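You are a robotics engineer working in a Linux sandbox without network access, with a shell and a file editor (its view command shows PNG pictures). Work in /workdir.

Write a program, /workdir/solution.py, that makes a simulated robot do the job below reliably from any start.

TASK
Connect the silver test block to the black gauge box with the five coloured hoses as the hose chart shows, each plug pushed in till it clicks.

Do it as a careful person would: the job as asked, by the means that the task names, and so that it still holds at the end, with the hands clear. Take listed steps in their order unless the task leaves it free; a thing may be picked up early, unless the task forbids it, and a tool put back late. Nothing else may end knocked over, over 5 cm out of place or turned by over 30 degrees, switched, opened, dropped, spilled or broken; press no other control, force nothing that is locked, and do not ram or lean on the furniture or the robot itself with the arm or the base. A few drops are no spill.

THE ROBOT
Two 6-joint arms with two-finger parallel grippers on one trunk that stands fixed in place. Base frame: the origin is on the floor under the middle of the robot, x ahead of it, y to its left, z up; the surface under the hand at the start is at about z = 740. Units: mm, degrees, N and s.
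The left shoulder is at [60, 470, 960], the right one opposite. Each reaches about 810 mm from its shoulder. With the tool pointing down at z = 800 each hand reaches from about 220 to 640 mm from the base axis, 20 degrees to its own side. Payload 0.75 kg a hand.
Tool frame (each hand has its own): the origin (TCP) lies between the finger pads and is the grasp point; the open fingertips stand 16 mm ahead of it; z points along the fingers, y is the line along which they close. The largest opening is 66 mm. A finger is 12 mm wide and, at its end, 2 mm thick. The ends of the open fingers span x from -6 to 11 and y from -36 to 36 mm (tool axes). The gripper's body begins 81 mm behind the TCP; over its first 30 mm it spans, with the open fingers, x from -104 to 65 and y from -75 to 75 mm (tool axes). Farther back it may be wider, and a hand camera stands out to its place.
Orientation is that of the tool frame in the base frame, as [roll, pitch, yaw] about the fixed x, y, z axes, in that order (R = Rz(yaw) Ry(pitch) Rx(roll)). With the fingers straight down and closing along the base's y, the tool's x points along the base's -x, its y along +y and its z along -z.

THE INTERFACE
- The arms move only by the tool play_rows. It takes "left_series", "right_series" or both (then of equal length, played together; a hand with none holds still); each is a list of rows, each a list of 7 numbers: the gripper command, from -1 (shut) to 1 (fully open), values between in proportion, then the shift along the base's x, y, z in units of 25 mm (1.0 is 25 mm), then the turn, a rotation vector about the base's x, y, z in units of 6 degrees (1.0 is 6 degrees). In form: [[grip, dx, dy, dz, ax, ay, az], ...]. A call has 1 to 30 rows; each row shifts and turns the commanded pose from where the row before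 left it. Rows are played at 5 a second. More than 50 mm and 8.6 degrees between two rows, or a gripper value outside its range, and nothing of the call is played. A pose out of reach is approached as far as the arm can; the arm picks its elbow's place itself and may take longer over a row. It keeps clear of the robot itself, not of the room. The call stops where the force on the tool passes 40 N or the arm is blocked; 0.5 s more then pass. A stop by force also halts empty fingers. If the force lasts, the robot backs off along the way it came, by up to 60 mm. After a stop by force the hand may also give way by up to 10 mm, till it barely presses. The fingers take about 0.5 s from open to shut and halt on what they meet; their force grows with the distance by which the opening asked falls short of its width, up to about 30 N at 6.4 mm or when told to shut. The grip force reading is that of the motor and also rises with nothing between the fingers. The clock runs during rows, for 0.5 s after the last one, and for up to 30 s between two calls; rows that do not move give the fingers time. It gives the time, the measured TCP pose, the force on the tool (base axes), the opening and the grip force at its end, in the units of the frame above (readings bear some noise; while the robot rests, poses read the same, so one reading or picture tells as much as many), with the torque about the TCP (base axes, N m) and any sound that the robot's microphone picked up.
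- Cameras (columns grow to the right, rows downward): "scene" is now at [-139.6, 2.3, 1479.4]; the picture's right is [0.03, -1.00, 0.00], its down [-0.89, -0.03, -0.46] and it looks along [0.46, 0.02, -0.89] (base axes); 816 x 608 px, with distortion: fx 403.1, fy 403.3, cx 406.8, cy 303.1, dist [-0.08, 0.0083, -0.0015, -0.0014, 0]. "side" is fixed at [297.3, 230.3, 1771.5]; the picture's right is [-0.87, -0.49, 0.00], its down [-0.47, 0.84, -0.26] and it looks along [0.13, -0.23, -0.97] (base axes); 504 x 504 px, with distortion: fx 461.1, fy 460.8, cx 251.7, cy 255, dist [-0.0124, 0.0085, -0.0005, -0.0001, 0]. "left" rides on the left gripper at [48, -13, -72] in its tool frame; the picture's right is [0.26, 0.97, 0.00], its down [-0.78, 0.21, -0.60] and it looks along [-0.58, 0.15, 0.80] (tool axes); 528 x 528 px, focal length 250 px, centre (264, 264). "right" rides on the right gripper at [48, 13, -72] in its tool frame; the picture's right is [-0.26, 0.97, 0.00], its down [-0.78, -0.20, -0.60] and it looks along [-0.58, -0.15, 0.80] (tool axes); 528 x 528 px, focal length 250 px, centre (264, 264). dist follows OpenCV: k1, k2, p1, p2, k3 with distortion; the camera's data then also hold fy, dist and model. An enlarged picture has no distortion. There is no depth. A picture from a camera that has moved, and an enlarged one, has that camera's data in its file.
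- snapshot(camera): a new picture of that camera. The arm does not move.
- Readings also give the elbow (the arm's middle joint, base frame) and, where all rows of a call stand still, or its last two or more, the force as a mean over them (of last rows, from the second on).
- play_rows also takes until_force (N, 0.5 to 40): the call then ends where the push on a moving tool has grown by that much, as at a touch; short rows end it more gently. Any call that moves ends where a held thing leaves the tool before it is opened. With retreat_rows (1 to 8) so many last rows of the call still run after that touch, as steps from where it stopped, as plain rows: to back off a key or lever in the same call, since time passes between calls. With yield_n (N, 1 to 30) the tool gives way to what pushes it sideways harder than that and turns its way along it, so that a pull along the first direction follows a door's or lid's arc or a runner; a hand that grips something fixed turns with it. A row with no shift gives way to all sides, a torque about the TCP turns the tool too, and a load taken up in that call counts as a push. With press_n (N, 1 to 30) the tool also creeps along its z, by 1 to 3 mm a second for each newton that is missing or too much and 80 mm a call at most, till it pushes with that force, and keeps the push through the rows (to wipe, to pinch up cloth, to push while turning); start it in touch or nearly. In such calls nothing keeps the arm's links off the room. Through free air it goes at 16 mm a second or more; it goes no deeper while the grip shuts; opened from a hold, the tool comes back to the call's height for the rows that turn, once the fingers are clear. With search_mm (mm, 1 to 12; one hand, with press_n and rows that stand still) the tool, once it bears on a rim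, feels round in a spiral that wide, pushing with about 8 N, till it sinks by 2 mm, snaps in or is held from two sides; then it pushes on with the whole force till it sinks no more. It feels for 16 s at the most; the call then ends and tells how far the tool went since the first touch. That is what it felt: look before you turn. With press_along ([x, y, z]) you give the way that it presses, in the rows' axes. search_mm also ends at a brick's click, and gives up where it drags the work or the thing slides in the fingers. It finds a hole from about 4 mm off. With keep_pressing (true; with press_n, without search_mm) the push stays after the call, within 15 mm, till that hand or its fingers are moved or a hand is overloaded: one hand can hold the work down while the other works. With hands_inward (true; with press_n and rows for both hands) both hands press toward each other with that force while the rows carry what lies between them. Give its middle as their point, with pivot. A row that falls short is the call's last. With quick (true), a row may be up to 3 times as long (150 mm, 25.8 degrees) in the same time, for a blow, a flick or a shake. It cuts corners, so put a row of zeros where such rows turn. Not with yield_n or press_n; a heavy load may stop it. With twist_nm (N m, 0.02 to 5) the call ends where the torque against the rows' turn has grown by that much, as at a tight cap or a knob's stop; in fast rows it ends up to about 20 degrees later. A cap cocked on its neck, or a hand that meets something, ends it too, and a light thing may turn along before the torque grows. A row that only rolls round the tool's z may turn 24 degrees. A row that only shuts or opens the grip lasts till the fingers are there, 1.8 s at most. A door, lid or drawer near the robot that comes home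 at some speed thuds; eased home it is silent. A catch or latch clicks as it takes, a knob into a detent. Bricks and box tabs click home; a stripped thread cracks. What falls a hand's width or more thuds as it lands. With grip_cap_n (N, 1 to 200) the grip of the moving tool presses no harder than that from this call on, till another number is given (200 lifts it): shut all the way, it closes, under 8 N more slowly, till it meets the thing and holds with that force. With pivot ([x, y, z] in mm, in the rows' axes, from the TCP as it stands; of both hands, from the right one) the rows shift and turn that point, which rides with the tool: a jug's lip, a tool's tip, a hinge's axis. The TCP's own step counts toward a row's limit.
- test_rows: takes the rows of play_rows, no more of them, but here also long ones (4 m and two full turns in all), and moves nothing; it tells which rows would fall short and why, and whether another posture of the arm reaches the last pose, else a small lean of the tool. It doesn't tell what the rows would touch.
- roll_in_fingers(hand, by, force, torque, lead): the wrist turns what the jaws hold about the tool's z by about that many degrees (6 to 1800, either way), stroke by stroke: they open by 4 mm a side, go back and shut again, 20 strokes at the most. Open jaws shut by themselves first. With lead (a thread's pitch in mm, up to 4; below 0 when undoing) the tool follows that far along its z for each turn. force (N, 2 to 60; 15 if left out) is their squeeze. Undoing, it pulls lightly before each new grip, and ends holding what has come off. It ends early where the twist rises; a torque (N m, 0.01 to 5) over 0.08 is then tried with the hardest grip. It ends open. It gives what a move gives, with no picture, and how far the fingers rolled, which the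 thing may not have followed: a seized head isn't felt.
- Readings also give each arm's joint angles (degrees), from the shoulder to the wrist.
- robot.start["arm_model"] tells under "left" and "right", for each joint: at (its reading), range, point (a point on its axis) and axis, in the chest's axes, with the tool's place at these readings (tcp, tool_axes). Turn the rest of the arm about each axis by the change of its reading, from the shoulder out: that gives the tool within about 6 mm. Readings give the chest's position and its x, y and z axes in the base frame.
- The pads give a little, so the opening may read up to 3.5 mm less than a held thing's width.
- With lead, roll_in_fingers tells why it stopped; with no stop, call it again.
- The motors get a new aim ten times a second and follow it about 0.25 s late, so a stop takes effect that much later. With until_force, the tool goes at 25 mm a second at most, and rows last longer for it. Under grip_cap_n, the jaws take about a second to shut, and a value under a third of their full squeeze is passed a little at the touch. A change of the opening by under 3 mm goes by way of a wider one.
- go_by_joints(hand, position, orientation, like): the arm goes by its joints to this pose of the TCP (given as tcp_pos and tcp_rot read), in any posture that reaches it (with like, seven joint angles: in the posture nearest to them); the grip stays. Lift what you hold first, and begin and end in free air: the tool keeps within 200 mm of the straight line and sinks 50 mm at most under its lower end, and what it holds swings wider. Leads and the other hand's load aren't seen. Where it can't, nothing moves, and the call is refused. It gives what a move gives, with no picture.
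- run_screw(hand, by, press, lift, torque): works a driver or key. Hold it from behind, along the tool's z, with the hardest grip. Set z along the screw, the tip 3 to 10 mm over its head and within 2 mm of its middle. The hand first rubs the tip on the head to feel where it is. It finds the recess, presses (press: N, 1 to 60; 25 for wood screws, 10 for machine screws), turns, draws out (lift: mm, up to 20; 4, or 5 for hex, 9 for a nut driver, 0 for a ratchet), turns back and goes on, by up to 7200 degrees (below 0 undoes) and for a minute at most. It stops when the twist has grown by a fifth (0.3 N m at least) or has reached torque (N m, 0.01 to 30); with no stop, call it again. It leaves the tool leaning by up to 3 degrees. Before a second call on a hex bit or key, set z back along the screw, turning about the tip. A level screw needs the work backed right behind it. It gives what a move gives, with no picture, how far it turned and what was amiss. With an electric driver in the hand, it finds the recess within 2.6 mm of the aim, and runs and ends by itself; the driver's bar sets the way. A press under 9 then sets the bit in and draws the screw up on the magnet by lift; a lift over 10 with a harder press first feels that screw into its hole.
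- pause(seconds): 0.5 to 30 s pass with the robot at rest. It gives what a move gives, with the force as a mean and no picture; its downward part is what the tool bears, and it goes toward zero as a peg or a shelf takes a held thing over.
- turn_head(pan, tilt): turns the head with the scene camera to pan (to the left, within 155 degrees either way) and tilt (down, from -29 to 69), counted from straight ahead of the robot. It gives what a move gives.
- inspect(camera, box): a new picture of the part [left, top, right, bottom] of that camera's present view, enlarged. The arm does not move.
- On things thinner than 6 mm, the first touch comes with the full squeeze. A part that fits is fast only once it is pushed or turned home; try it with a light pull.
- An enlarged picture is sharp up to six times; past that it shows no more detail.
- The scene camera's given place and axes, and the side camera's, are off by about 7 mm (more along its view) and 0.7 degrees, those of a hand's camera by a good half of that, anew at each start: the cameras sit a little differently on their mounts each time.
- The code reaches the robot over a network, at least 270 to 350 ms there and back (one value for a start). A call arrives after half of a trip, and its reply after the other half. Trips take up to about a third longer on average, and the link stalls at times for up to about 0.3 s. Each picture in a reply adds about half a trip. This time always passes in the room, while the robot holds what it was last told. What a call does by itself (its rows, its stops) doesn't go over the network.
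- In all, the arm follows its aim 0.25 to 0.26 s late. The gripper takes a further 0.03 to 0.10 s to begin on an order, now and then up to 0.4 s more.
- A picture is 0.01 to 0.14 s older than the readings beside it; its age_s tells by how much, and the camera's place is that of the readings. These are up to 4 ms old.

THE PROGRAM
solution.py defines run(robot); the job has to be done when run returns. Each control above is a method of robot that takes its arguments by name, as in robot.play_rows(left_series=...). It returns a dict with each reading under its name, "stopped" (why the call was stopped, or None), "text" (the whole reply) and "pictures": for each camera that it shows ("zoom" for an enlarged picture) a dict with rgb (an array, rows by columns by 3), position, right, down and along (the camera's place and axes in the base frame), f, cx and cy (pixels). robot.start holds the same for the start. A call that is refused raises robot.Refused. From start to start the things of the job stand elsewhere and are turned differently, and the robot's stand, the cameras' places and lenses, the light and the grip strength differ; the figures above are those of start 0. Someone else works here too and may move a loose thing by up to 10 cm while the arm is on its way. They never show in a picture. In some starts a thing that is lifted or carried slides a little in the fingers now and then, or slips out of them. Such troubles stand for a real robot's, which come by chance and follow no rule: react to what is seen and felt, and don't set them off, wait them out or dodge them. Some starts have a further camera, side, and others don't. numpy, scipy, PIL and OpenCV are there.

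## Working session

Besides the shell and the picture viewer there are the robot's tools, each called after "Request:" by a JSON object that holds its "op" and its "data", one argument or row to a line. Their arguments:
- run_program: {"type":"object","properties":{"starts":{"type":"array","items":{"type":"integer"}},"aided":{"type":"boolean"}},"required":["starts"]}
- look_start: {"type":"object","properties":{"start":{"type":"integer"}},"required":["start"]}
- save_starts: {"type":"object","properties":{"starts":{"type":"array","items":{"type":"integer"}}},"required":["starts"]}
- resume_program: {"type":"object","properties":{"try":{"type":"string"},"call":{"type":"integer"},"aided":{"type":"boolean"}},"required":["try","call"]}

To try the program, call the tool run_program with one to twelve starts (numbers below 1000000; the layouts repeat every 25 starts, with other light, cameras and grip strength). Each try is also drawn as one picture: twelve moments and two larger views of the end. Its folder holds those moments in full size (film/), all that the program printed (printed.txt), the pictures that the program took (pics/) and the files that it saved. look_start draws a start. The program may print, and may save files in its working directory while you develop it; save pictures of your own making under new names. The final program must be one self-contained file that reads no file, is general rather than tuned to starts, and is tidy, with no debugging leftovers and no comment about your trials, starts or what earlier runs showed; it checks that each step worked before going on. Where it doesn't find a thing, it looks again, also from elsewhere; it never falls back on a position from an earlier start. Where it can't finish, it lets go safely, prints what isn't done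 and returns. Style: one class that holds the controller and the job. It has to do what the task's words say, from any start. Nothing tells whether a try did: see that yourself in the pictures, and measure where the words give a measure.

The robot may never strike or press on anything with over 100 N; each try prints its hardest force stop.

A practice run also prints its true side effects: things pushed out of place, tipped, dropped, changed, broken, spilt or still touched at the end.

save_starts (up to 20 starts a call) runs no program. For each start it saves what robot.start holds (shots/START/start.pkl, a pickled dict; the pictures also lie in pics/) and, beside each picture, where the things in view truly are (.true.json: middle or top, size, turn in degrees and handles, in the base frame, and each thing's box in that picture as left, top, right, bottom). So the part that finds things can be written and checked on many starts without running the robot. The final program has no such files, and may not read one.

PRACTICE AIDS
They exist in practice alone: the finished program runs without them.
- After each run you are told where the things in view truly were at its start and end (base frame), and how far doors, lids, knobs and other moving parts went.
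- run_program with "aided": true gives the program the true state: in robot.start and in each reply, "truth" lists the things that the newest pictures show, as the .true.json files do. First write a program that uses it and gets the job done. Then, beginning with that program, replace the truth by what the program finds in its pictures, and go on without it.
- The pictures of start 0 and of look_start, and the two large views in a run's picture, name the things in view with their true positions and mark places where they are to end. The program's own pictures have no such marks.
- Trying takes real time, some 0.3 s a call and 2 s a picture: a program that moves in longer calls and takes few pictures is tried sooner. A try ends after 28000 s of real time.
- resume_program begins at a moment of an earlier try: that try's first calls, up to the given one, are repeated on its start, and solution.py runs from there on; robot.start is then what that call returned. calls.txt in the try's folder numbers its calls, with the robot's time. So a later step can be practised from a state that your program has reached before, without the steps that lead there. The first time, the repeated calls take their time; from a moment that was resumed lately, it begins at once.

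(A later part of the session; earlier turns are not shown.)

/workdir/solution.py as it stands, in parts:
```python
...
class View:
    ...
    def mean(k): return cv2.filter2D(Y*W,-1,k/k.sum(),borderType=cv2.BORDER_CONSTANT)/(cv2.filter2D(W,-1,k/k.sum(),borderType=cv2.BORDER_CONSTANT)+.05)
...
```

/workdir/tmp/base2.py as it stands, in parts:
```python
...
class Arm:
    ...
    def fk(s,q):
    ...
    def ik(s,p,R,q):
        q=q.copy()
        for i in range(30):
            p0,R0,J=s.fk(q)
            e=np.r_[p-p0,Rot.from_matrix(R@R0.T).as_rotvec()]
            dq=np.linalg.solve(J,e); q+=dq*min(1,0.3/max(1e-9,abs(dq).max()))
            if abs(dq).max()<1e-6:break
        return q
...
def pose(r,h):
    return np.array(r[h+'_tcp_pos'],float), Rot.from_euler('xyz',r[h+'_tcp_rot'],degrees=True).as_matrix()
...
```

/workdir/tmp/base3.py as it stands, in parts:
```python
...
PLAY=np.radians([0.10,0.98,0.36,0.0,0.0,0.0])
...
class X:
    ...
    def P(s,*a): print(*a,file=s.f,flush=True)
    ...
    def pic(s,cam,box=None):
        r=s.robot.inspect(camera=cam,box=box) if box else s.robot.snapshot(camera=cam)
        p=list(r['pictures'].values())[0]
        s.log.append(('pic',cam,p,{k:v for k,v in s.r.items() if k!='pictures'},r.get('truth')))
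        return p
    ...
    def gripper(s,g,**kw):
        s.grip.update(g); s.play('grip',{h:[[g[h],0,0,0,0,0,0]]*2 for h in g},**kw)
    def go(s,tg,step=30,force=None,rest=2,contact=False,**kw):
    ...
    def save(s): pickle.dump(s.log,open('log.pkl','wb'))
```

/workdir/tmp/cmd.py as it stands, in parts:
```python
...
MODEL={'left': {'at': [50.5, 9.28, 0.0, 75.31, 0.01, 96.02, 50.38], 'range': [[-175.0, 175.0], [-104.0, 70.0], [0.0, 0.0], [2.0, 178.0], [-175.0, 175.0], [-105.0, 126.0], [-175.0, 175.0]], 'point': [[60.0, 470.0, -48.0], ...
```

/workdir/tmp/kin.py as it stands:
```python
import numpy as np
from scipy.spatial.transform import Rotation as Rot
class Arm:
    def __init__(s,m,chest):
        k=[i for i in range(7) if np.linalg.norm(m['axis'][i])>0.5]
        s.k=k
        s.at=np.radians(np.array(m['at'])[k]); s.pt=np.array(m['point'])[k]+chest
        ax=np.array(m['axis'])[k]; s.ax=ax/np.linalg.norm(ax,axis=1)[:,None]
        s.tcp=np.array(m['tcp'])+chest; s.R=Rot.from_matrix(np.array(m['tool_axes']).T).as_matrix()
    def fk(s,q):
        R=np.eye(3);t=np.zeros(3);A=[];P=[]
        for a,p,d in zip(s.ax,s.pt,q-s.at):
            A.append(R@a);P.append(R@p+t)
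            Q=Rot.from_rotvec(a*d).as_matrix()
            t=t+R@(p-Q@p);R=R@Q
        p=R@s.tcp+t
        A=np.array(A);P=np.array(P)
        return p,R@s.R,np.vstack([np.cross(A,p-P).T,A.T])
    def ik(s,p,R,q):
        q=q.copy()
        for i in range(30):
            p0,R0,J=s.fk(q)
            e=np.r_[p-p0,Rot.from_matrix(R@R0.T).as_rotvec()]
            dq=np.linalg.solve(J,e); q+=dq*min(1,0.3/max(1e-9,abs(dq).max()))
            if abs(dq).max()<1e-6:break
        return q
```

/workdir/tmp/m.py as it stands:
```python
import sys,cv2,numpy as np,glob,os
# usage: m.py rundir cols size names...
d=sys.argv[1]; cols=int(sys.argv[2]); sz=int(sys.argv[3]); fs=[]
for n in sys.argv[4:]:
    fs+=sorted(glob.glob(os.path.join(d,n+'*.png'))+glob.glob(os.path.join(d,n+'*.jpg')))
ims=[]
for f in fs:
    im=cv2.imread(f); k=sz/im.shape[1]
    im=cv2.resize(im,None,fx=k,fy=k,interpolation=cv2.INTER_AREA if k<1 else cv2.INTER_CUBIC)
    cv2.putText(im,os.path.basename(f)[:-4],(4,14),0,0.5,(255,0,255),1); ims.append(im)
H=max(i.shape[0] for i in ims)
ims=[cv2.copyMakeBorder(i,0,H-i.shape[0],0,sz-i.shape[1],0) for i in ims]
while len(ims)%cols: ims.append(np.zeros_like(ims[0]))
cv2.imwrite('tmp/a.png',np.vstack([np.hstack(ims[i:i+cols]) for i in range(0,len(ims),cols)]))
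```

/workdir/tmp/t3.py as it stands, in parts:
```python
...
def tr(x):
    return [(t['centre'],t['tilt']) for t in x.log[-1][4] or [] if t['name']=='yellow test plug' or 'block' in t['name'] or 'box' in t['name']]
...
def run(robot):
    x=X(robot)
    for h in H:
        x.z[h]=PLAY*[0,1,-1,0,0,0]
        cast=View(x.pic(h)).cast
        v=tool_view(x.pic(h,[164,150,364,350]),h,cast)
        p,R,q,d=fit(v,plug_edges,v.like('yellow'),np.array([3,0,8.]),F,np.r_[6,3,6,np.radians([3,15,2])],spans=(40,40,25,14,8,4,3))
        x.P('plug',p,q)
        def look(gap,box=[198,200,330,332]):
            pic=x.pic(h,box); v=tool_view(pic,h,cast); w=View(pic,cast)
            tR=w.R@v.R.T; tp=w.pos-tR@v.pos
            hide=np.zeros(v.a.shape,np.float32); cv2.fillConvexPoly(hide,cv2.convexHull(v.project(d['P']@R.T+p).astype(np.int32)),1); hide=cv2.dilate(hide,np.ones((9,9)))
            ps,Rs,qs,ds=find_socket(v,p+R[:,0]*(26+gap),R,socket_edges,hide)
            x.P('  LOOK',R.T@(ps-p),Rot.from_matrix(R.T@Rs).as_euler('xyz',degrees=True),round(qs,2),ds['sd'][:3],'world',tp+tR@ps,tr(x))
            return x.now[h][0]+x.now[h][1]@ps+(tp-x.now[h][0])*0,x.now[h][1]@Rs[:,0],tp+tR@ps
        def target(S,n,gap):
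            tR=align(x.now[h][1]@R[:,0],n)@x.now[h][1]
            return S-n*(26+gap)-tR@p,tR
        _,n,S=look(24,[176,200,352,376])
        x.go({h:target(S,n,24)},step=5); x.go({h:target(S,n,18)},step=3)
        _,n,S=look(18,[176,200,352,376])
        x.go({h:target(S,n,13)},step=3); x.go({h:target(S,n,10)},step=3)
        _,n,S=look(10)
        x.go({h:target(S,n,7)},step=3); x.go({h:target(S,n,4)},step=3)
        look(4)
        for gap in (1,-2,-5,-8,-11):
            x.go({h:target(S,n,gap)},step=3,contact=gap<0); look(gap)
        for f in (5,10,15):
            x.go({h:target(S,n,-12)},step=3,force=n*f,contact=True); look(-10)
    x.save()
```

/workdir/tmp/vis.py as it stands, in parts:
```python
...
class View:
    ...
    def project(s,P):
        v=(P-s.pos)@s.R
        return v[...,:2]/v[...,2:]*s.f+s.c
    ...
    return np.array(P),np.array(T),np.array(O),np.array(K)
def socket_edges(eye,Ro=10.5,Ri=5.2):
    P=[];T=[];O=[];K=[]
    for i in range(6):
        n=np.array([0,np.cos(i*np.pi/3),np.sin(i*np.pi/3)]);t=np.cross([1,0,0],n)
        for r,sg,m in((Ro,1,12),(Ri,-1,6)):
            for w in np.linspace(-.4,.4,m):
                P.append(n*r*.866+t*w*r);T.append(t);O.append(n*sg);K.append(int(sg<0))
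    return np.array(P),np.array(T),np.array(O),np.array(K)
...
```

```bash
cd /workdir; python3 - <<'E'
import pickle,numpy as np
np.set_printoptions(precision=1,suppress=True,linewidth=200)
L=pickle.load(open('runs/012_start0/log.pkl','rb'))
for l in L:
    r=l[2]; print(l[0],r['t'],*[(np.array(r[h+'_'+k])) for h in('left','right') for k in('tcp_pos','tcp_rot','ft_force')])
E
```

```text
go 3.1 [466.7 153.4 854.2] [ 179.4   -0.8 -179.7] [-9.4  6.7  1.2] [ 395.9 -253.8  859.1] [-179.9   -0.4  179.9] [1.5 1.8 3.8]
pre 5.5 [482.2 152.8 852.8] [ 179.7   -0.4 -179.8] [-11.7   8.7  -0.6] [ 408.3 -254.1  854.3] [-179.7   -0.8  179.9] [-8.3 -4.6  0.2]
zero 6.9 [482.5 152.7 852.9] [ 179.8   -0.4 -179.8] [-10.5   7.6  -0.6] [ 408.6 -254.   854.4] [-179.7   -0.8  179.9] [-6.8 -3.8 -0.3]
zero 8.4 [482.7 152.7 852.9] [ 179.8   -0.4 -179.8] [-8.8  6.3  0.9] [ 409.  -253.8  854.5] [-179.7   -0.8  179.9] [-5.9 -3.2  0.3]
zero 9.9 [482.7 152.8 852.9] [ 179.8   -0.4 -179.8] [-7.9  6.3  0.6] [ 409.2 -253.7  854.6] [-179.7   -0.8  179.9] [-6.  -3.1  1. ]
zero 11.4 [482.9 152.8 852.8] [ 179.8   -0.4 -179.7] [-7.5  5.5  0.2] [ 409.4 -253.7  854.6] [-179.8   -0.8  179.9] [-5.1 -3.5  0.8]
x.5 12.9 [483.  152.8 852.9] [ 179.7   -0.4 -179.7] [-10.8   8.2  -0.4] [ 409.6 -253.8  854.5] [-179.7   -0.8  179.9] [-6.8 -3.8  2.2]
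x.5 14.5 [483.9 152.5 853.1] [ 179.8   -0.4 -179.8] [-12.    8.3   0. ] [ 409.8 -253.7  854.5] [-179.8   -0.8  179.9] [-6.3 -3.7  0.7]
x.5 15.9 [484.1 152.4 853.2] [ 179.8   -0.4 -179.7] [-10.3   7.6  -0.4] [ 410.1 -253.9  854.6] [-179.7   -0.8  179.9] [-7.7 -3.   0.5]
x.5 17.4 [484.7 151.7 853.3] [ 179.7   -0.4 -179.7] [-11.7   8.5  -1.5] [ 410.2 -253.9  854.6] [-179.8   -0.8  179.9] [-6.6 -3.7  0.3]
x.5 18.9 [484.9 151.7 853.4] [ 179.7   -0.4 -179.7] [-10.1   7.4  -0.2] [ 410.5 -254.   854.4] [-179.8   -0.8  179.9] [-5.3 -4.   0.8]
x.5 20.4 [485.2 152.1 853.2] [ 179.7   -0.5 -179.8] [-11.8   8.9   0.4] [ 411.3 -254.5  853.5] [-179.7   -0.9  179.9] [-6.5 -3.2  0. ]
x.5 21.9 [485.9 152.3 853.1] [ 179.7   -0.4 -179.8] [-11.4   8.   -0.5] [ 411.6 -254.5  853.6] [-179.7   -0.8  179.9] [-5.5 -3.   0.6]
x.5 23.4 [486.4 152.7 853. ] [ 179.7   -0.5 -179.8] [-11.9   8.5  -0.2] [ 411.8 -254.4  854. ] [-179.7   -0.9  179.9] [-7.4 -4.2 -0.5]
x.5 24.8 [487.  152.4 852.9] [ 179.7   -0.5 -179.8] [-11.5   7.8  -0.2] [ 412.7 -254.6  854.6] [-179.8   -0.8  179.9] [-7.9 -5.2  1.3]
x.5 26.3 [487.6 152.3 852.8] [ 179.7   -0.5 -179.7] [-12.    8.2  -0.7] [ 413.  -254.6  854.7] [-179.8   -0.8  179.9] [-6.1 -3.9  0.1]
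x.5 27.8 [487.8 152.3 852.9] [ 179.7   -0.5 -179.7] [-10.1   8.7  -0.3] [ 414.1 -254.1  854.8] [-179.8   -0.8  179.9] [-7.8 -3.8  0.1]
x.5 29.2 [488.  152.2 852.9] [ 179.7   -0.4 -179.7] [-8.9  6.4  0.2] [ 414.4 -254.   855.1] [-179.8   -0.8  179.9] [-8.5 -4.8 -0.7]
x.5 30.8 [488.5 152.4 852.7] [ 179.7   -0.5 -179.8] [-11.7   7.9   0.4] [ 414.7 -253.9  855.3] [-179.8   -0.8  179.9] [-6.9 -3.7  0.2]
x.5 32.2 [488.7 152.4 852.8] [ 179.7   -0.4 -179.7] [-11.1   7.5  -0.5] [ 415.7 -254.3  854.5] [-179.8   -0.8  179.9] [-8.1 -4.7  0.6]
x.5 33.6 [489.1 152.9 853.1] [ 179.7   -0.5 -179.8] [-11.5   8.3   0.1] [ 416.  -254.2  854.6] [-179.8   -0.8  179.9] [-7.3 -4.5  0.8]
x.5 35.2 [489.4 152.9 853.2] [ 179.7   -0.4 -179.7] [-10.6   7.3   0.1] [ 416.2 -254.1  854.9] [-179.8   -0.8  179.9] [-6.3 -3.4  0.7]
x.5 36.8 [490.2 152.2 853.2] [ 179.7   -0.5 -179.7] [-11.8   8.3   0.3] [ 417.2 -253.8  855.3] [-179.8   -0.8  179.9] [-8.5 -3.9  0.8]
x.5 38.2 [490.5 152.2 853.3] [ 179.7   -0.5 -179.7] [-10.3   7.2  -0.5] [ 417.5 -253.8  855.2] [-179.8   -0.8  179.9] [-6.2 -3.5  1.3]
x.5 39.6 [491.  151.9 853.2] [ 179.7   -0.5 -179.7] [-11.3   8.8   0.6] [ 417.7 -253.8  855.2] [-179.8   -0.8  179.8] [-5.1 -4.   0.7]
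x.5 41.1 [491.2 151.8 853.3] [ 179.7   -0.5 -179.7] [-11.2   7.1   0.7] [ 418.4 -254.4  853.8] [-179.8   -0.9  179.8] [-5.4 -3.2  0.8]
x.5 42.6 [491.9 151.9 853.2] [ 179.7   -0.5 -179.7] [-12.6   9.4  -0.6] [ 418.7 -254.4  853.9] [-179.8   -0.9  179.8] [-6.1 -3.8  0.8]
x.5 44.1 [493.  151.6 854.3] [ 179.8   -0.4 -179.7] [-12.    8.7  -0.6] [ 419.  -254.5  854.3] [-179.8   -0.8  179.8] [-6.5 -2.9  0.7]
x.5 45.6 [493.6 152.  854.4] [ 179.8   -0.4 -179.7] [-12.2   8.1   0.2] [ 419.9 -254.9  855. ] [-179.8   -0.9  179.8] [-8.7 -4.1  1.1]
x.5 47.0 [493.9 152.  854.5] [ 179.8   -0.4 -179.7] [-10.5   7.3   0.3] [ 421.  -254.3  855.3] [-179.8   -0.9  179.8] [-8.5 -4.6  0.6]
zero 48.5 [494.1 152.  854.5] [ 179.8   -0.4 -179.7] [-10.3   6.5   0.1] [ 421.3 -254.2  855.5] [-179.8   -0.8  179.8] [-7.  -4.   0.4]
zero 50.0 [494.2 151.7 854.2] [ 179.8   -0.4 -179.7] [-8.   5.5  0.9] [ 421.5 -254.1  855.5] [-179.8   -0.8  179.8] [-6.2 -2.6  0.8]
zero 51.5 [494.3 151.8 854.1] [ 179.8   -0.4 -179.7] [-6.3  4.3  0.9] [ 421.7 -254.1  855.5] [-179.8   -0.8  179.8] [-5.  -3.4  1. ]
back 53.7 [465.7 156.8 836.7] [ 178.6   -2.  -179.9] [12.8 -9.6 -1.8] [ 391.9 -256.   844.4] [-179.    -2.   179.9] [ 8.5  5.1 -2.5]
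pre 56.2 [483.  153.4 852.3] [ 179.9   -0.4 -179.8] [-12.2   9.8  -0.3] [ 408.1 -255.3  853.9] [-179.8   -0.9  179.9] [-8.6 -3.6  0.2]
x2 59.1 [484.2 152.9 852.6] [ 179.9   -0.4 -179.8] [-8.7  5.5 -0.4] [ 409.5 -254.8  854.6] [-179.8   -0.9  179.9] [-7.3 -3.9  0.7]
x2 62.0 [485.5 153.  853.2] [ 179.9   -0.4 -179.8] [-10.4   7.8   0.2] [ 411.5 -254.3  855.2] [-179.8   -0.8  179.9] [-7.8 -3.3  0.1]
x2 64.9 [486.8 152.5 853.9] [ 179.9   -0.4 -179.8] [-12.4   7.8   0. ] [ 412.6 -254.3  855.4] [-179.8   -0.8  179.9] [-7.8 -4.3  0. ]
x2 67.8 [487.9 152.8 853.6] [ 179.9   -0.4 -179.7] [-7.3  4.6  1.1] [ 414.  -254.5  855.1] [-179.8   -0.8  179.9] [-8.  -3.7  0.1]
x2 70.7 [489.2 152.2 853.3] [ 179.9   -0.4 -179.7] [-10.9   6.4   0.6] [ 415.3 -254.8  854.7] [-179.8   -0.9  179.8] [-8.6 -4.3  0.3]
x2 73.6 [491.4 152.1 853.1] [ 179.9   -0.4 -179.7] [-12.    8.2   0.3] [ 417.1 -254.2  854.4] [-179.8   -0.9  179.8] [-8.1 -4.4  0.6]
x2 76.4 [493.1 152.8 853. ] [ 179.9   -0.4 -179.7] [-12.8   8.1  -0.1] [ 419.9 -253.3  854.8] [-179.8   -0.9  179.8] [-7.7 -4.7  0.7]
x2 79.3 [494.6 153.2 852.7] [ 179.9   -0.4 -179.7] [-10.7   7.4   1.2] [ 420.9 -253.5  854.7] [-179.8   -0.9  179.8] [-7.  -4.4  0. ]
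back 81.4 [477.4 155.  834.8] [ 178.7   -2.1 -179.9] [ 12.7 -10.2  -2.4] [ 405.9 -255.3  843.4] [-179.    -2.2  179.9] [ 9.7  5.2 -3.8]
fw 83.4 [493.1 151.5 853.7] [ 179.9   -0.4 -179.7] [-12.6   9.2  -0.2] [ 420.9 -254.5  853.3] [-179.8   -0.9  179.8] [-8.4 -4.7 -0.1]
back 85.5 [477.8 154.8 835.1] [ 178.7   -2.1 -179.9] [13.8 -9.6 -2. ] [ 405.8 -257.1  844.5] [-179.    -2.2  179.9] [ 8.3  4.8 -2.5]
fw 87.6 [493.8 151.1 853.7] [-180.    -0.4 -179.7] [-12.7   9.5  -0.2] [ 420.6 -254.6  854.3] [-179.8   -0.9  179.8] [-8.3 -4.1 -0.4]
back 89.6 [478.  156.1 834.4] [ 178.7   -2.1 -179.9] [13.1 -9.7 -1.7] [ 404.6 -256.3  842.7] [-179.    -2.2  179.9] [ 9.8  4.8 -2.2]
fw 91.8 [493.6 152.5 853.1] [ 179.9   -0.4 -179.7] [-12.9   8.2  -0.1] [ 420.9 -254.1  854.2] [-179.8   -0.9  179.8] [-8.7 -5.1  0.4]
back 93.9 [477.9 155.1 835.7] [ 178.7   -2.1 -179.9] [ 13.4 -10.3  -3. ] [ 406.1 -256.4  843.8] [-179.    -2.2  179.9] [ 9.4  4.9 -2.8]
fw 96.0 [494.9 153.3 853.8] [-180.    -0.4 -179.7] [-9.3  5.8  0.2] [ 421.8 -255.   853.9] [-179.8   -0.9  179.8] [-8.1 -3.9 -0.5]
back 98.3 [478.4 157.  835.3] [ 178.7   -2.2 -179.9] [14.3 -9.1 -1.9] [ 406.7 -256.4  843.8] [-179.    -2.2  179.9] [ 9.4  5.1 -2. ]
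fw 100.3 [494.8 153.2 852.6] [ 180.    -0.4 -179.7] [-12.9   8.5   0.5] [ 420.4 -254.   855.2] [-179.8   -0.9  179.8] [-8.  -4.1 -0.3]
back 102.4 [478.2 155.9 835.7] [ 178.7   -2.1 -179.9] [13.6 -9.8 -2.8] [ 404.4 -256.1  844. ] [-179.    -2.2  179.9] [ 9.4  4.8 -3.7]
fw 104.5 [493.8 153.  854.2] [ 180.    -0.4 -179.7] [-12.1   8.   -0.3] [ 420.6 -253.7  853.4] [-179.8   -0.9  179.8] [-7.6 -4.1  0.1]
```

```bash
cd /workdir; cat > tmp/an7.py <<'E'
import sys; sys.path.insert(0,'tmp')
from base2 import *
exec(open('tmp/cmd.py').read())
L=pickle.load(open('runs/012_start0/log.pkl','rb'))
for h in H:
    A=Arm(MODEL[h],np.array([0,0,960.]))
    Q=lambda r:A.ik(*pose(r,h),np.radians(np.array(r[h+'_joint angles'])[A.k]))
    f=np.mean([Q(l[2]) for l in L[-12:] if l[0]=='fw'],0); b=np.mean([Q(l[2]) for l in L[-12:] if l[0]=='back'],0)
    m=(f+b)/2; p,R,J=A.fk(m)
    d=A.ik(p+[8,0,0],R,m)-A.ik(p-[8,0,0],R,m)
    print(h,np.degrees(m),'cmd',np.degrees(d),'got',np.degrees(f-b),'half',np.degrees(d-(f-b))/2*np.sign(d),'sd',np.degrees(np.std([Q(l[2]) for l in L[-12:] if l[0]=='fw'],0)))
# ident runs
for s in range(3):
  L=pickle.load(open(f'runs/005_start{s}/log.pkl','rb')); print(len(L),[l[0] for l in L[:6]],type(L[0][1]))
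E
python3 tmp/an7.py; sed -n '/^def run/,$p' runs/005_start0/solution.py
```

```text
left [36.48 43.62 64.27  0.26 73.56 36.55] cmd [-1.02  2.87 -5.39 -0.03  2.52 -1.  ] got [-0.74  0.31 -4.31 -0.03  1.86 -0.5 ] half [0.14 1.28 0.54 0.   0.33 0.25] sd [0.11 0.09 0.15 0.04 0.08 0.12]
right [ 31.15  22.4  101.24   0.38  58.04  31.04] cmd [-1.13  2.14 -3.58 -0.04  1.45 -1.1 ] got [-0.86  0.28 -2.88 -0.02  1.08 -0.72] half [0.14 0.93 0.35 0.01 0.19 0.19] sd [0.08 0.09 0.07 0.   0.09 0.08]
151 ['start', 'big', 'pause', 'pause', 'rand', 'rand'] <class 'dict'>
151 ['start', 'big', 'pause', 'pause', 'rand', 'rand'] <class 'dict'>
151 ['start', 'big', 'pause', 'pause', 'rand', 'rand'] <class 'dict'>
def run(robot):
    x=X(robot); log=[]
    def rec(tag):
        log.append((tag,{h:x.cmd[h] for h in x.cmd},{k:v for k,v in x.r.items() if k not in('pictures','text')}))
    rec('start')
    rng=np.random.default_rng(int(robot.start['left_tcp_pos'][0]*10))
    for c in [((440,250,850),0,(440,-140,850),0),((300,300,830),90,(300,-300,830),-90),((500,100,900),0,(500,-280,900),0)]:
        P={'left':np.array(c[0],float),'right':np.array(c[2],float)}; Y={'left':c[1],'right':c[3]}
        x.go({h:(P[h],down(Y[h])) for h in P}); rec('big')
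        for k in range(2):
            x.r=robot.pause(seconds=1); rec('pause')
        for k in range(14):
            x.go({h:(P[h]+rng.uniform(-25,25,3),down(Y[h]+rng.uniform(-8,8),rng.uniform(-5,5))) for h in P},step=10); rec('rand')
        for ax,sg in [(0,1),(2,1),(2,-1),(1,1)]:
            for k in range(8):
                x.go({h:(x.cmd[h][0]+np.eye(3)[ax]*3*sg,x.cmd[h][1]) for h in P}); rec('step%d'%ax)
        x.r=robot.pause(seconds=5); rec('pause')
    pickle.dump(log,open('log.pkl','wb'))
```

```bash
cd /workdir; cat > tmp/an7.py <<'E'
import sys; sys.path.insert(0,'tmp')
from base2 import *
exec(open('tmp/cmd.py').read())
for s in range(3):
  L=pickle.load(open(f'runs/005_start{s}/log.pkl','rb'))
  M=pickle.load(open(f'shots/{s}/start.pkl','rb'))['arm_model']
  for h in H:
    A=Arm(M[h],np.array([0,0,960.]))
    Q=np.array([A.ik(*pose(l[2],h),np.radians(np.array(l[2][h+'_joint angles'])[A.k])) for l in L])
    C=np.array([A.ik(*l[1][h],q) for l,q in zip(L,Q)])
    Q=np.degrees(Q);C=np.degrees(C)
    for reg in range(3):
        I=np.arange(4+50*reg,50+50*reg); out=[];sd=[];gain=[]
        for j in range(6):
            d=Q[I,j]-Q[I-1,j]; ok=abs(d)>0.25
            X=np.c_[np.sign(d),np.ones(len(I)),Q[I,j]-Q[I,j].mean()][ok]; y=(C-Q)[I,j][ok]
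            if ok.sum()<6: out.append(0);sd.append(0);gain.append(0);continue
            w=np.linalg.lstsq(X,y,rcond=None)[0]; out.append(w[0]);sd.append((y-X@w).std());gain.append(w[2])
        print(s,h[0],Q[I].mean(0)[1:3].round(),'half',np.array(out),'sd',np.array(sd),'gain',np.array(gain))
E
python3 tmp/an7.py
```

```text
0 l [24. 96.] half [0.18 1.02 0.45 0.36 0.3  0.25] sd [0.1  0.13 0.2  0.13 0.19 0.19] gain [-0.03 -0.01 -0.01 -0.11 -0.01 -0.03]
0 l [  5. 128.] half [0.26 0.88 0.44 0.34 0.24 0.09] sd [0.14 0.13 0.14 0.25 0.23 0.31] gain [-0.01 -0.02 -0.02  0.02  0.01  0.02]
0 l [51. 43.] half [0.23 2.59 0.75 0.68 0.19 0.23] sd [0.27 2.14 8.23 0.19 4.15 0.43] gain [-0.09 -0.48  0.03 -0.33  0.09  0.02]
0 r [37. 73.] half [0.12 1.2  0.44 0.18 0.31 0.22] sd [0.09 0.12 0.35 0.19 0.19 0.14] gain [-0.02  0.05  0.02 -0.05  0.01 -0.02]
0 r [  5. 133.] half [0.22 0.88 0.47 0.28 0.22 0.27] sd [0.13 0.13 0.19 0.21 0.22 0.41] gain [ 0.   -0.02  0.    0.04  0.01  0.02]
0 r [30. 76.] half [0.15 1.52 0.42 0.19 0.16 0.67] sd [0.09 0.43 0.69 0.34 0.61 0.6 ] gain [ 0.01 -0.19 -0.01 -0.01  0.04 -0.03]
1 l [28. 91.] half [0.19 1.04 0.47 0.13 0.3  0.15] sd [0.06 0.08 0.14 0.18 0.13 0.13] gain [ 0.01 -0.02  0.01  0.09  0.01 -0.02]
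1 l [  6. 127.] half [0.19 0.86 0.44 0.17 0.31 0.18] sd [0.11 0.17 0.12 0.13 0.14 0.29] gain [ 0.03 -0.04 -0.02  0.15 -0.01  0.02]
1 l [50. 40.] half [ 0.19  0.6  -1.76  0.17 -0.92  0.57] sd [0.14 3.6  7.77 0.31 3.54 0.44] gain [-0.05  0.13  0.41  0.02  0.46 -0.08]
1 r [43. 64.] half [0.15 1.1  0.48 0.19 0.27 0.3 ] sd [0.07 0.11 0.2  0.11 0.18 0.13] gain [-0.01  0.01  0.02 -0.03  0.01 -0.01]
1 r [  5. 130.] half [0.2  0.92 0.5  0.06 0.26 0.23] sd [0.1  0.1  0.12 0.19 0.16 0.21] gain [-0.01 -0.03 -0.    0.08  0.02  0.03]
1 r [32. 77.] half [0.11 1.11 0.49 0.15 0.29 0.23] sd [0.06 0.06 0.17 0.17 0.16 0.12] gain [-0.01  0.01  0.02 -0.04  0.02  0.  ]
2 l [25. 95.] half [0.18 1.   0.47 0.17 0.35 0.09] sd [0.06 0.11 0.2  0.1  0.18 0.14] gain [-0.    0.01 -0.02 -0.02 -0.05  0.02]
2 l [ 10. 127.] half [0.09 0.85 0.41 0.32 0.34 0.1 ] sd [0.14 0.13 0.14 0.17 0.2  0.29] gain [ 0.02 -0.03  0.03  0.05  0.01  0.03]
2 l [58. 29.] half [ 0.15  0.26 -0.23  0.09 -0.42  0.01] sd [ 0.06  5.86 11.59  0.09  6.07  0.32] gain [-0.03 -0.21 -0.24  0.   -0.13 -0.01]
2 r [40. 71.] half [0.18 1.2  0.38 0.14 0.23 0.16] sd [0.07 0.1  0.25 0.23 0.17 0.18] gain [-0.01  0.02  0.03 -0.06  0.01 -0.01]
2 r [  9. 128.] half [0.23 1.1  0.47 0.35 0.2  0.22] sd [0.11 0.1  0.19 0.19 0.22 0.35] gain [-0.02 -0.05  0.03  0.01  0.02  0.02]
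2 r [32. 72.] half [0.2  1.32 0.44 0.17 0.27 0.18] sd [0.06 0.07 0.15 0.16 0.16 0.13] gain [-0.01 -0.03  0.01 -0.03  0.03 -0.  ]
```

```bash
cd /workdir
python3 - <<'E'
import pickle,numpy as np
L=pickle.load(open('runs/011_start0/log.pkl','rb'))
ks=set()
for l in L:
    if l[0]!='pic': ks|=set(l[2].keys())
print(ks)
print([l for l in L if l[0]!='pic'][-2][2]['text'])
E
ls runs/011_start0/film
```

```text
{"right joints allow a turn about the tool's z of", 'left_moment', 'left_grip_force', 'truth', 'left_ft_force', 'stopped', 'left_tcp_pos', 'right_joint angles', 'left_elbow', 'left_tcp_rot', 'text', 'left_mean force', 'right_mean force', "left joints allow a turn about the tool's z of", 'right_grip_force', 'right_tcp_pos', 'left_finger_gap', 'stops so far', 'right_elbow', 'left_joint angles', 'head pan, tilt', 'right_moment', 'chest axes', 't', 'right_finger_gap', 'chest position', 'right_ft_force', 'right_tcp_rot', 'stopped in row 6 (left hand)', 'stopped in row 7 (left hand)'}
t: 122.7
left_tcp_pos: [527.7, 113.5, 789.4]
left_tcp_rot: [-179.7, 2.9, 178.9]
left_ft_force: [-11.1, -5.2, -5.1]
left_mean force: [-11.04, -4.7, -4.53]
left_moment: [0.07, 0.12, -0.03]
left_finger_gap: 13.9
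left_grip_force: 30.1
left_joint angles: [37.8, 59.5, 0.0, 44.5, -1.5, 73.6, 37.1]
left_elbow: [287.8, 293.2, 1061.0]
right_tcp_pos: [507.2, -250.0, 786.7]
right_tcp_rot: [-179.9, 1.5, -173.8]
right_ft_force: [-15.0, -3.5, -9.2]
right_mean force: [-13.99, -2.93, -8.44]
right_moment: [-0.06, 0.22, -0.03]
right_finger_gap: 13.9
right_grip_force: 29.8
right_joint angles: [26.4, 40.8, 0.0, 81.9, -0.7, 56.0, 20.6]
right_elbow: [275.9, -362.8, 1148.0]
right joints allow a turn about the tool's z of: [150.0, -190.0]
chest position: [-0.4, -0.2, 960.0]
chest axes: [[1.0, 0.0, 0.0003], [0.0, 1.0, 0.0001], [-0.0003, -0.0001, 1.0]]
head pan, tilt: [-0.1, 50.1]
stops so far: 2, the hardest at 40 N
00_52s.png
01_57s.png
02_64s.png
03_71s.png
04_76s.png
05_82s.png
06_93s.png
07_99s.png
08_105s.png
09_113s.png
10_121s.png
11_126s.png
```

```bash
cd /workdir; sed -i 's/Ro=10.5,Ri=5.2/Ro=10.05,Ri=5.0/' tmp/vis.py; sed -i 's/^PLAY=.*/PLAY=np.radians([0.15,1.15,0.43,0.17,0.26,0.17])/' tmp/base3.py
python3 - <<'E'
s=open('tmp/t3.py').read()
i=s.index("        _,n,S=look(24")
s=s[:i]+'''        _,n,S=look(24,[176,200,352,376])
        x.go({h:target(S,n,32)},step=5); x.go({h:target(S,n,20)},step=4)
        _,n,S=look(20,[198,230,330,362])
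        tR=target(S,n,0)[1]
        def tg(gap): return S-n*(24.5+gap)-x.now[h][1]@p,tR
        x.go({h:tg(15)},step=3); x.go({h:tg(11)},step=3)
        _,_,S=look(11)
        x.go({h:tg(7)},step=3); x.go({h:tg(3)},step=3)
        look(3)
        sb=[int(v) for v in np.r_[View(sc,cast).project(S)-[40,25],View(sc,cast).project(S)+[40,35]]]
        for gap in (-2,-7,-12):
            x.go({h:tg(gap)},step=3,contact=True); look(gap)
        for f in (3,6,9,12):
            x.go({h:tg(-12)},step=3,force=n*f,contact=True); look(-10); x.pic('scene',sb)
        x.go({h:x.now[h]},force=n*0,contact=True)
        x.gripper({h:0.0}); x.go({h:(x.now[h][0]+[0,0,25],x.now[h][1])}); x.pic(h,[164,100,364,300]); x.pic('scene',sb); x.P(tr(x))
    x.save()
'''
s=s.replace("    x=X(robot)\n","    x=X(robot); sc=x.pic('scene')\n").replace("x.z[h]=PLAY*[0,1,-1,0,0,0]","x.z[h]=PLAY*[-1,1,-1,0,1,-1]*(h=='left')")
open('tmp/t3.py','w').write(s)
E
cat tmp/kin.py tmp/vis.py tmp/base3.py tmp/t3.py > solution.py
```

```text
(no output)
```

Request:
{"op": "resume_program", "data": {
  "try": "006_start0",
  "call": 43,
  "aided": true
}}

```text
start 0: the program ran to its end; ended at 140 s after 71 calls; force stops 1, the hardest at 40 N; side effects: none; picture: runs/013_start0/film.png
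truly, at the start (base frame, mm): blue test hose middle [419.0, 43.0, 743.0]; blue test plug middle [413.0, 317.0, 749.0], turned 9.0 degrees; blue test plug middle [413.0, -231.0, 749.0], turned 169.0 degrees; green test hose middle [271.0, -36.0, 743.0]; green test plug middle [274.0, 238.0, 749.0], turned 170.0 degrees; green test plug middle [268.0, -310.0, 749.0], turned 0.0 degrees; red test hose middle [396.0, -43.0, 743.0]; red test plug middle [402.0, 232.0, 749.0], turned 162.0 degrees; red test plug middle [397.0, -317.0, 749.0], turned 173.0 degrees; yellow test hose middle [449.0, -39.0, 743.0]; yellow test plug middle [458.0, 235.0, 749.0], turned -1.0 degrees; yellow test plug middle [441.0, -313.0, 749.0], turned 1.0 degrees; white test hose middle [328.0, 29.0, 743.0]; white test plug middle [327.0, 304.0, 749.0], turned 171.0 degrees; white test plug middle [329.0, -244.0, 749.0], turned 1.0 degrees; black gauge box middle [551.0, -132.0, 776.0], turned -82.0 degrees
truly, at the end (base frame, mm): blue test hose middle [412.0, 43.0, 743.0]; blue test plug middle [413.0, 317.0, 749.0], turned 179.0 degrees; blue test plug middle [413.0, -232.0, 749.0], turned -180.0 degrees; green test hose middle [271.0, -36.0, 743.0]; green test plug middle [274.0, 238.0, 749.0], turned 170.0 degrees; green test plug middle [268.0, -310.0, 749.0], turned 0.0 degrees; red test hose middle [361.0, -46.0, 743.0]; red test plug middle [403.0, 220.0, 749.0], turned 162.0 degrees; red test plug middle [398.0, -312.0, 749.0], turned -164.0 degrees; yellow test hose middle [404.0, -81.0, 750.0]; yellow test plug middle [505.0, 138.0, 747.0], turned -55.0 degrees; yellow test plug middle [511.0, -251.0, 776.0], turned 119.0 degrees; white test hose middle [327.0, 29.0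, 743.0]; white test plug middle [327.0, 304.0, 749.0], turned 1.0 degrees; white test plug middle [329.0, -245.0, 749.0], turned 1.0 degrees; silver test block middle [572.0, 181.0, 773.0], turned -82.0 degrees
```

```bash
cd /workdir; cat runs/013_start0/dbg.txt | cut -c1-230 | sed 's/\[(\[4[0-9.]*, -2[0-9., ]*\], 8[0-9])//';  python3 tmp/m.py runs/013_start0/pics 7 256 "*zoom"
```

```text
plug [ 5.13 -1.04 16.56] 0.6126718420353535
  LOOK [50.74 -7.39  1.18] [ 3.93 -1.36 -8.02] 0.53 [0.93 0.11 0.85] world [536.31 119.84 767.31] [([487.0, 123.0, 775.0], 90), ([478.0, -250.0, 770.0], 88), ([569.0, 182.0, 773.0], 0)]
go 57.6 [] ([480.7, 120.8, 780.3], [179.7, 1.3, 178.7], 'F', [13.6, -10.9, -4.3], 13.9)
      err left [2.3  0.36 1.79] dq [ 1.06 -1.77  3.95 -0.93 -2.79 -6.84] slack [-0.12 -0.13 -0.11 -0.19 -0.15  0.25]
go 59.9 [] ([497.1, 120.2, 785.8], [179.7, 1.9, 178.7], 'F', [-12.7, 9.5, 1.1], 13.9)
      err left [-2.11  0.84 -3.31] dq [-0.91  2.07 -5.24 -0.36  2.68 -0.82] slack [ 0.03 -0.08  0.83  0.12 -0.6   0.29]
  LOOK [43.09  1.21 -1.37] [ 4.28 -0.87  0.42] 0.65 [0.25 0.04 0.26] world [535.03 120.34 769.13] [([494.0, 122.0, 778.0], 92), ([478.0, -250.0, 771.0], 88), ([569.0, 182.0, 773.0], 0)]
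go 62.4 [] ([498.6, 122.9, 780.7], [179.6, 2.5, 179.1], 'F', [-0.2, -0.8, 2.4], 13.9)
      err left [ 1.59 -1.52  3.11] dq [-0.15  0.03  1.01 -0.51 -1.44  0.48] slack [ 0.05 -0.   -0.62 -0.09  0.35  0.09]
go 64.5 [] ([505.1, 121.1, 785.1], [179.7, 2.8, 179.2], 'F', [-10.7, 7.7, 2.0], 13.9)
      err left [-1.1   0.27 -1.03] dq [-0.24  0.83 -2.55 -0.09  1.41 -0.16] slack [ 0.04 -0.15  0.5   0.02 -0.34 -0.03]
  LOOK [34.84  0.94 -1.36] [ 3.99  0.12 -0.17] 0.58 [0.24 0.04 0.28] world [535.15 121.07 768.86] [([502.0, 123.0, 777.0], 93), ([479.0, -250.0, 771.0], 88), ([569.0, 182.0, 773.0], 0)]
go 67.1 [] ([506.9, 121.1, 785.5], [179.8, 2.9, 179.2], 'F', [-9.5, 6.1, 3.2], 13.9)
      err left [ 1.12  1.01 -1.47] dq [-0.12  0.19 -0.46  0.03  0.12 -0.14] slack [-0.16  0.33 -0.36  0.02  0.18 -0.24]
go 69.1 [] ([511.0, 122.5, 785.4], [179.9, 3.1, 179.2], 'F', [-10.8, 8.1, 1.5], 13.9)
      err left [ 0.99 -0.38 -1.16] dq [-0.36  0.41 -0.78 -0.03  0.14 -0.36] slack [-0.05  0.69 -1.16  0.07  0.83 -0.17]
  LOOK [28.68  0.16 -2.05] [4.46 0.45 0.07] 0.51 [0.22 0.05 0.28] world [535.22 121.99 768.33] [([508.0, 124.0, 778.0], 94), ([479.0, -250.0, 772.0], 88), ([569.0, 182.0, 773.0], 0)]
go 72.0 [] ([515.6, 120.4, 782.1], [179.5, 2.0, 179.2], 'F', [-19.3, 12.8, 4.1], 13.9)
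      err left [1.33 1.72 2.42] dq [-0.24  2.63 -4.6   0.42  3.08 -0.46] slack [-0.11 -0.93  1.39 -0.33 -1.2  -0.06]
  LOOK [24.37  2.55  2.02] [ 4.29 -0.2   0.58] 0.56 [0.17 0.04 0.22] world [535.04 122.07 768.54] [([512.0, 122.0, 775.0], 92), ([479.0, -250.0, 772.0], 88), ([569.0, 182.0, 773.0], 0)]
go 74.8 [] ([515.8, 117.5, 778.6], [179.5, 1.5, 178.6], 'F', [-26.6, 14.2, 3.2], 13.9)
      err left [6.44 4.48 6.1 ] dq [ 0.11  1.25 -1.81  0.34  0.94 -0.62] slack [-0.54 -1.    0.8  -0.63 -0.95  0.19]
  LOOK [23.81  5.42  6.68] [ 4.55 -1.44  2.02] 0.48 [0.29 0.06 0.36] world [534.42 121.72 769.29] [([512.0, 119.0, 771.0], 92), ([479.0, -250.0, 773.0], 88), ([569.0, 182.0, 773.0], 0)]
go 78.1 ['stopped in row 8 (left hand): the force on the tool passed its limit at 40 N (the readings are from after the stop); the commanded pose is now the measured one'] ([516.0, 116.2, 778.4], [179.0, 0.3, 180.0], 'F', [2.7, -2
      err left [11.39  5.7   6.52] dq [-0.02  1.68 -3.32  0.36  2.93  1.23] slack [-0.82 -1.47  1.68 -0.97 -2.64 -1.39]
  LOOK [23.98  6.37  7.23] [ 3.41 -2.57  0.79] 0.45 [0.33 0.08 0.39] world [534.23 122.35 769.58] [([512.0, 118.0, 771.0], 91), ([479.0, -250.0, 773.0], 88), ([569.0, 182.0, 773.0], 0)]
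go 81.0 [] ([516.2, 116.0, 778.1], [179.3, 1.0, 179.5], 'F', [4.3, -12.6, -1.2], 13.9)
      err left [11.51  5.87  6.72] dq [ 0.07 -0.7   1.46 -0.21 -1.51 -0.35] slack [-1.21 -0.97 -0.17 -0.96 -1.29 -1.06]
  LOOK [24.85  6.78  5.82] [ 3.69 -0.99  0.8 ] 0.46 [0.39 0.09 0.48] world [535.71 122.36 768.16] [([512.0, 117.0, 771.0], 91), ([479.0, -250.0, 773.0], 88), ([569.0, 182.0, 773.0], 0)]
go 84.4 [] ([516.9, 115.5, 778.8], [179.4, 1.2, 179.0], 'F', [-4.4, -7.5, -3.3], 13.9)
      err left [10.62  6.42  6.08] dq [ 0.01 -0.04 -0.05 -0.04 -0.14 -0.48] slack [-1.5  -1.27 -0.23 -1.12 -1.43 -0.57]
  LOOK [24.45  7.27  5.29] [ 4.17 -0.87  1.6 ] 0.45 [0.43 0.1  0.53] world [536.22 122.12 768.21] [([513.0, 117.0, 772.0], 92), ([479.0, -250.0, 773.0], 88), ([570.0, 181.0, 773.0], 0)]
go 87.8 [] ([518.2, 115.2, 780.1], [179.6, 1.6, 178.3], 'F', [-6.8, -5.7, -1.5], 13.9)
      err left [9.27 6.7  4.79] dq [-0.03 -0.23  0.21 -0.08 -0.43 -0.71] slack [-1.76 -1.35 -0.63 -1.24 -1.23  0.14]
  LOOK [24.43  7.53  3.93] [ 4.51 -0.56  2.5 ] 0.42 [0.48 0.11 0.59] world [537.69 121.79 768.15] [([515.0, 117.0, 773.0], 92), ([479.0, -250.0, 774.0], 88), ([571.0, 181.0, 773.0], 0)]
go 91.3 [] ([519.4, 115.0, 781.3], [179.9, 2.0, 178.4], 'F', [-10.5, -5.7, -8.2], 13.9)
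      err left [7.96 6.91 3.62] dq [-0.06 -0.31  0.38 -0.   -0.57  0.05] slack [-2.   -1.36 -1.18 -1.44 -0.91  0.1 ]
  LOOK [24.63  7.47  2.08] [ 4.92 -0.03  2.55] 0.38 [0.54 0.13 0.69] world [539.34 121.46 767.95] [([516.0, 117.0, 774.0], 93), ([479.0, -250.0, 774.0], 88), ([572.0, 181.0, 773.0], 0)]
go 94.0 [] ([520.2, 114.6, 783.0], [180.0, 2.2, 178.4], 'F', [-2.0, 0.3, -3.1], 13.9)
      err left [-0.8  0.4 -1.7] dq [-0.   -0.11 -0.1  -0.04 -0.    0.  ] slack [ 0.    0.11  0.1   0.04  0.   -0.  ]
grip 95.5 [] ([523.1, 112.8, 787.5], [-179.7, 2.7, 178.4], 'F', [-6.1, 4.8, -3.0], 32.9)
go 97.1 [] ([522.5, 115.2, 801.4], [179.8, 2.0, 178.5], 'F', [-1.8, 0.4, -5.4], 32.9)
      err left [ 0.6 -2.4 11.1] dq [-0.15 -0.79 -1.19  0.04  2.84 -0.11] slack [ 0.15 -1.15  0.11 -0.02  0.18  0.03]
[([506.0, 138.0, 747.0], 90), ([479.0, -250.0, 773.0], 88), ([572.0, 181.0, 773.0], 0)]
plug [ 1.9  -3.24  9.62] 0.5656874356900281
  LOOK [41.52 -5.32  5.93] [ 5.44 -1.51 -2.4 ] 0.72 [0.32 0.07 0.26] world [ 518.74 -253.05  780.29] [([506.0, 138.0, 747.0], 90), ([479.0, -250.0, 773.0], 88), ([572.0, 181.0, 773.0], 0)]
go 102.4 [] ([461.8, -256.0, 788.1], [-179.9, 1.7, -174.3], 'F', [11.0, 5.5, -4.9], 13.9)
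      err right [0.5  0.77 1.98] dq [ 0.61 -4.02  6.91 -0.98 -4.41  3.64] slack [ 0.02 -0.09 -0.32  0.11  0.46 -0.14]
go 104.7 [] ([473.8, -254.9, 787.0], [-179.9, 1.4, -174.3], 'F', [-8.1, -4.2, 1.8], 13.9)
      err right [0.45 0.83 3.05] dq [-0.64  1.92 -3.45  0.19  1.8  -0.78] slack [ 0.1  -0.34 -0.07 -0.1   0.21  0.08]
  LOOK [48.22  0.86  1.76] [5.73 0.43 0.08] 0.57 [0.52 0.09 0.42] world [ 519.34 -253.24  779.72] [([506.0, 138.0, 747.0], 90), ([474.0, -255.0, 776.0], 90), ([572.0, 181.0, 773.0], 0)]
go 107.5 [] ([480.0, -252.7, 790.9], [-180.0, 1.0, -174.3], 'F', [-10.2, -4.5, 2.0], 13.9)
      err right [ 1.35 -0.91 -0.98] dq [-0.22  0.73 -2.35  0.33  1.95 -0.43] slack [-0.14  0.27 -0.29 -0.09  0.09 -0.15]
go 109.4 [] ([486.2, -254.4, 789.7], [-179.5, 0.8, -174.1], 'F', [-7.2, -3.8, 1.2], 13.9)
      err right [-0.8   1.16  0.16] dq [-0.36  1.07 -1.8  -0.47  1.09 -0.3 ] slack [ 0.04 -0.21  0.37  0.38 -0.46 -0.05]
  LOOK [35.7   2.68 -0.16] [ 5.91 -0.54 -0.16] 0.54 [0.49 0.09 0.46] world [ 518.93 -252.33  780.23] [([506.0, 138.0, 747.0], 90), ([486.0, -254.0, 779.0], 89), ([572.0, 181.0, 773.0], 0)]
go 111.9 [] ([488.9, -251.4, 790.5], [179.9, 1.0, -174.3], 'F', [-9.1, -5.0, 1.9], 13.9)
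      err right [ 0.09 -0.46 -0.23] dq [-0.03  0.29 -0.74  0.6   0.05 -0.18] slack [ 0.02  0.06 -0.07 -0.21  0.12  0.08]
go 113.8 [] ([491.8, -253.4, 789.4], [-179.8, 0.7, -174.2], 'F', [-10.2, -5.2, 1.3], 13.9)
      err right [1.16 1.82 0.86] dq [-0.3   0.6  -0.92 -0.2   0.7  -0.29] slack [ 0.13  0.05 -0.29 -0.   -0.04  0.17]
  LOOK [29.02  2.76  1.2 ] [ 5.49 -1.52 -0.04] 0.45 [0.38 0.07 0.39] world [ 518.16 -252.    781.16] [([506.0, 138.0, 747.0], 90), ([492.0, -254.0, 779.0], 89), ([572.0, 181.0, 773.0], 0)]
go 116.7 [] ([498.5, -251.2, 790.5], [-179.9, 0.9, -174.2], 'F', [-10.8, -4.1, 1.6], 13.9)
      err right [-0.53  0.15 -0.33] dq [-0.13  0.89 -1.97  0.03  0.86 -0.16] slack [ 0.05 -0.06  0.2  -0.03 -0.19  0.11]
  LOOK [22.29  1.43 -0.08] [ 5.25 -2.38 -0.27] 0.39 [0.33 0.07 0.38] world [ 517.94 -251.52  781.11] [([505.0, 138.0, 747.0], 90), ([499.0, -251.0, 780.0], 89), ([572.0, 181.0, 773.0], 0)]
go 119.3 [] ([500.7, -250.5, 788.5], [-179.7, 0.3, -174.1], 'F', [-11.3, -3.7, 0.0], 13.9)
      err right [ 2.22 -0.09  1.61] dq [-0.05  0.95 -1.4   0.04  1.08 -0.18] slack [-0.11 -0.25  0.12 -0.06 -0.56  0.07]
  LOOK [19.75  1.2   2.4 ] [ 5.57 -2.39  0.22] 0.43 [0.3  0.07 0.35] world [ 517.95 -251.45  781.53] [([505.0, 138.0, 747.0], 90), ([501.0, -251.0, 778.0], 86), ([572.0, 181.0, 773.0], 0)]
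go 122.1 [] ([504.7, -249.7, 788.2], [-179.5, -0.2, -174.2], 'F', [-8.6, -4.9, 4.2], 13.9)
      err right [ 3.28 -0.36  1.81] dq [-0.12  1.01 -1.9  -0.01  1.43 -0.03] slack [-0.19 -0.44  0.46 -0.04 -1.25 -0.12]
  LOOK [19.89  0.09 -1.8 ] [ 4.89 -0.97 -1.76] 0.4 [0.33 0.09 0.4 ] world [ 521.88 -252.14  777.08] [([505.0, 138.0, 748.0], 90), ([505.0, -250.0, 778.0], 86), ([572.0, 181.0, 773.0], 0)]
go 124.5 [] ([505.5, -249.7, 788.4], [-179.6, 0.0, -174.3], 'F', [-0.2, 1.8, -5.2], 13.9)
      err right [ 2.57 -0.32  1.58] dq [-0.05 -0.03  0.02  0.03 -0.21  0.04] slack [-0.29 -0.66  0.12 -0.17 -1.3  -0.16]
  LOOK [19.3  -0.02 -2.16] [ 4.44 -0.84 -1.91] 0.36 [0.32 0.08 0.38] world [ 521.91 -252.24  776.77] [([505.0, 138.0, 747.0], 90), ([505.0, -250.0, 778.0], 86), ([572.0, 181.0, 773.0], 0)]
go 127.4 [] ([505.8, -249.7, 788.5], [-179.7, 0.2, -174.3], 'F', [-6.5, -0.4, -8.4], 13.9)
      err right [ 2.25 -0.35  1.5 ] dq [-0.02 -0.1   0.17  0.03 -0.29 -0.04] slack [-0.42 -0.83 -0.34 -0.3  -1.28 -0.13]
  LOOK [19.07 -0.05 -2.23] [ 4.15 -1.05 -1.97] 0.36 [0.32 0.09 0.39] world [ 522.17 -252.13  776.95] [([505.0, 138.0, 747.0], 90), ([506.0, -250.0, 778.0], 86), ([572.0, 181.0, 773.0], 0)]
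go 130.1 [] ([506.9, -249.7, 788.6], [-179.9, 0.4, -174.3], 'F', [-13.8, -3.5, -6.9], 13.9)
      err right [ 1.11 -0.37  1.41] dq [-0.1   0.   -0.03  0.14 -0.23 -0.18] slack [-0.47 -1.1  -0.59 -0.54 -1.32  0.05]
  LOOK [18.84 -0.14 -3.12] [ 3.82 -0.79 -2.01] 0.32 [0.32 0.09 0.39] world [ 523.28 -252.57  776.59] [([505.0, 138.0, 747.0], 90), ([507.0, -250.0, 778.0], 85), ([572.0, 181.0, 773.0], 0)]
go 132.8 [] ([509.3, -250.1, 789.7], [180.0, 0.9, -174.4], 'F', [-15.1, -5.3, -8.7], 13.9)
      err right [-1.32 -0.    0.33] dq [-0.13 -0.08 -0.09 -0.1  -0.33  0.02] slack [-0.49 -1.29 -0.78 -0.55 -1.26  0.03]
  LOOK [19.64 -0.47 -5.88] [ 2.47  0.39 -2.61] 0.28 [0.35 0.09 0.41] world [ 527.23 -253.2   774.8 ] [([505.0, 138.0, 747.0], 90), ([510.0, -250.0, 779.0], 83), ([572.0, 181.0, 773.0], 0)]
go 135.5 [] ([511.5, -250.3, 790.9], [180.0, 1.2, -174.5], 'F', [-12.3, -7.0, -10.9], 13.8)
      err right [-2.2  0.2 -1.2] dq [-0.09  0.03 -0.33 -0.13  0.01  0.08] slack [ 0.09 -0.03  0.33  0.13 -0.01 -0.08]
grip 137.4 [] ([513.3, -248.9, 793.2], [179.9, 1.5, -174.3], 'F', [-8.1, -4.7, -3.5], 32.8)
go 139.2 [] ([515.1, -248.5, 814.6], [179.9, 1.5, -174.3], 'F', [-0.5, -0.2, -4.5], 32.8)
      err right [-1.8 -0.4  3.6] dq [-0.05 -1.81 -1.23  0.02  3.04 -0.08] slack [ 0.05 -0.66  0.47 -0.    0.19  0.05]
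[([505.0, 138.0, 747.0], 90), ([511.0, -251.0, 776.0], 91), ([572.0, 181.0, 773.0], 0)]
```

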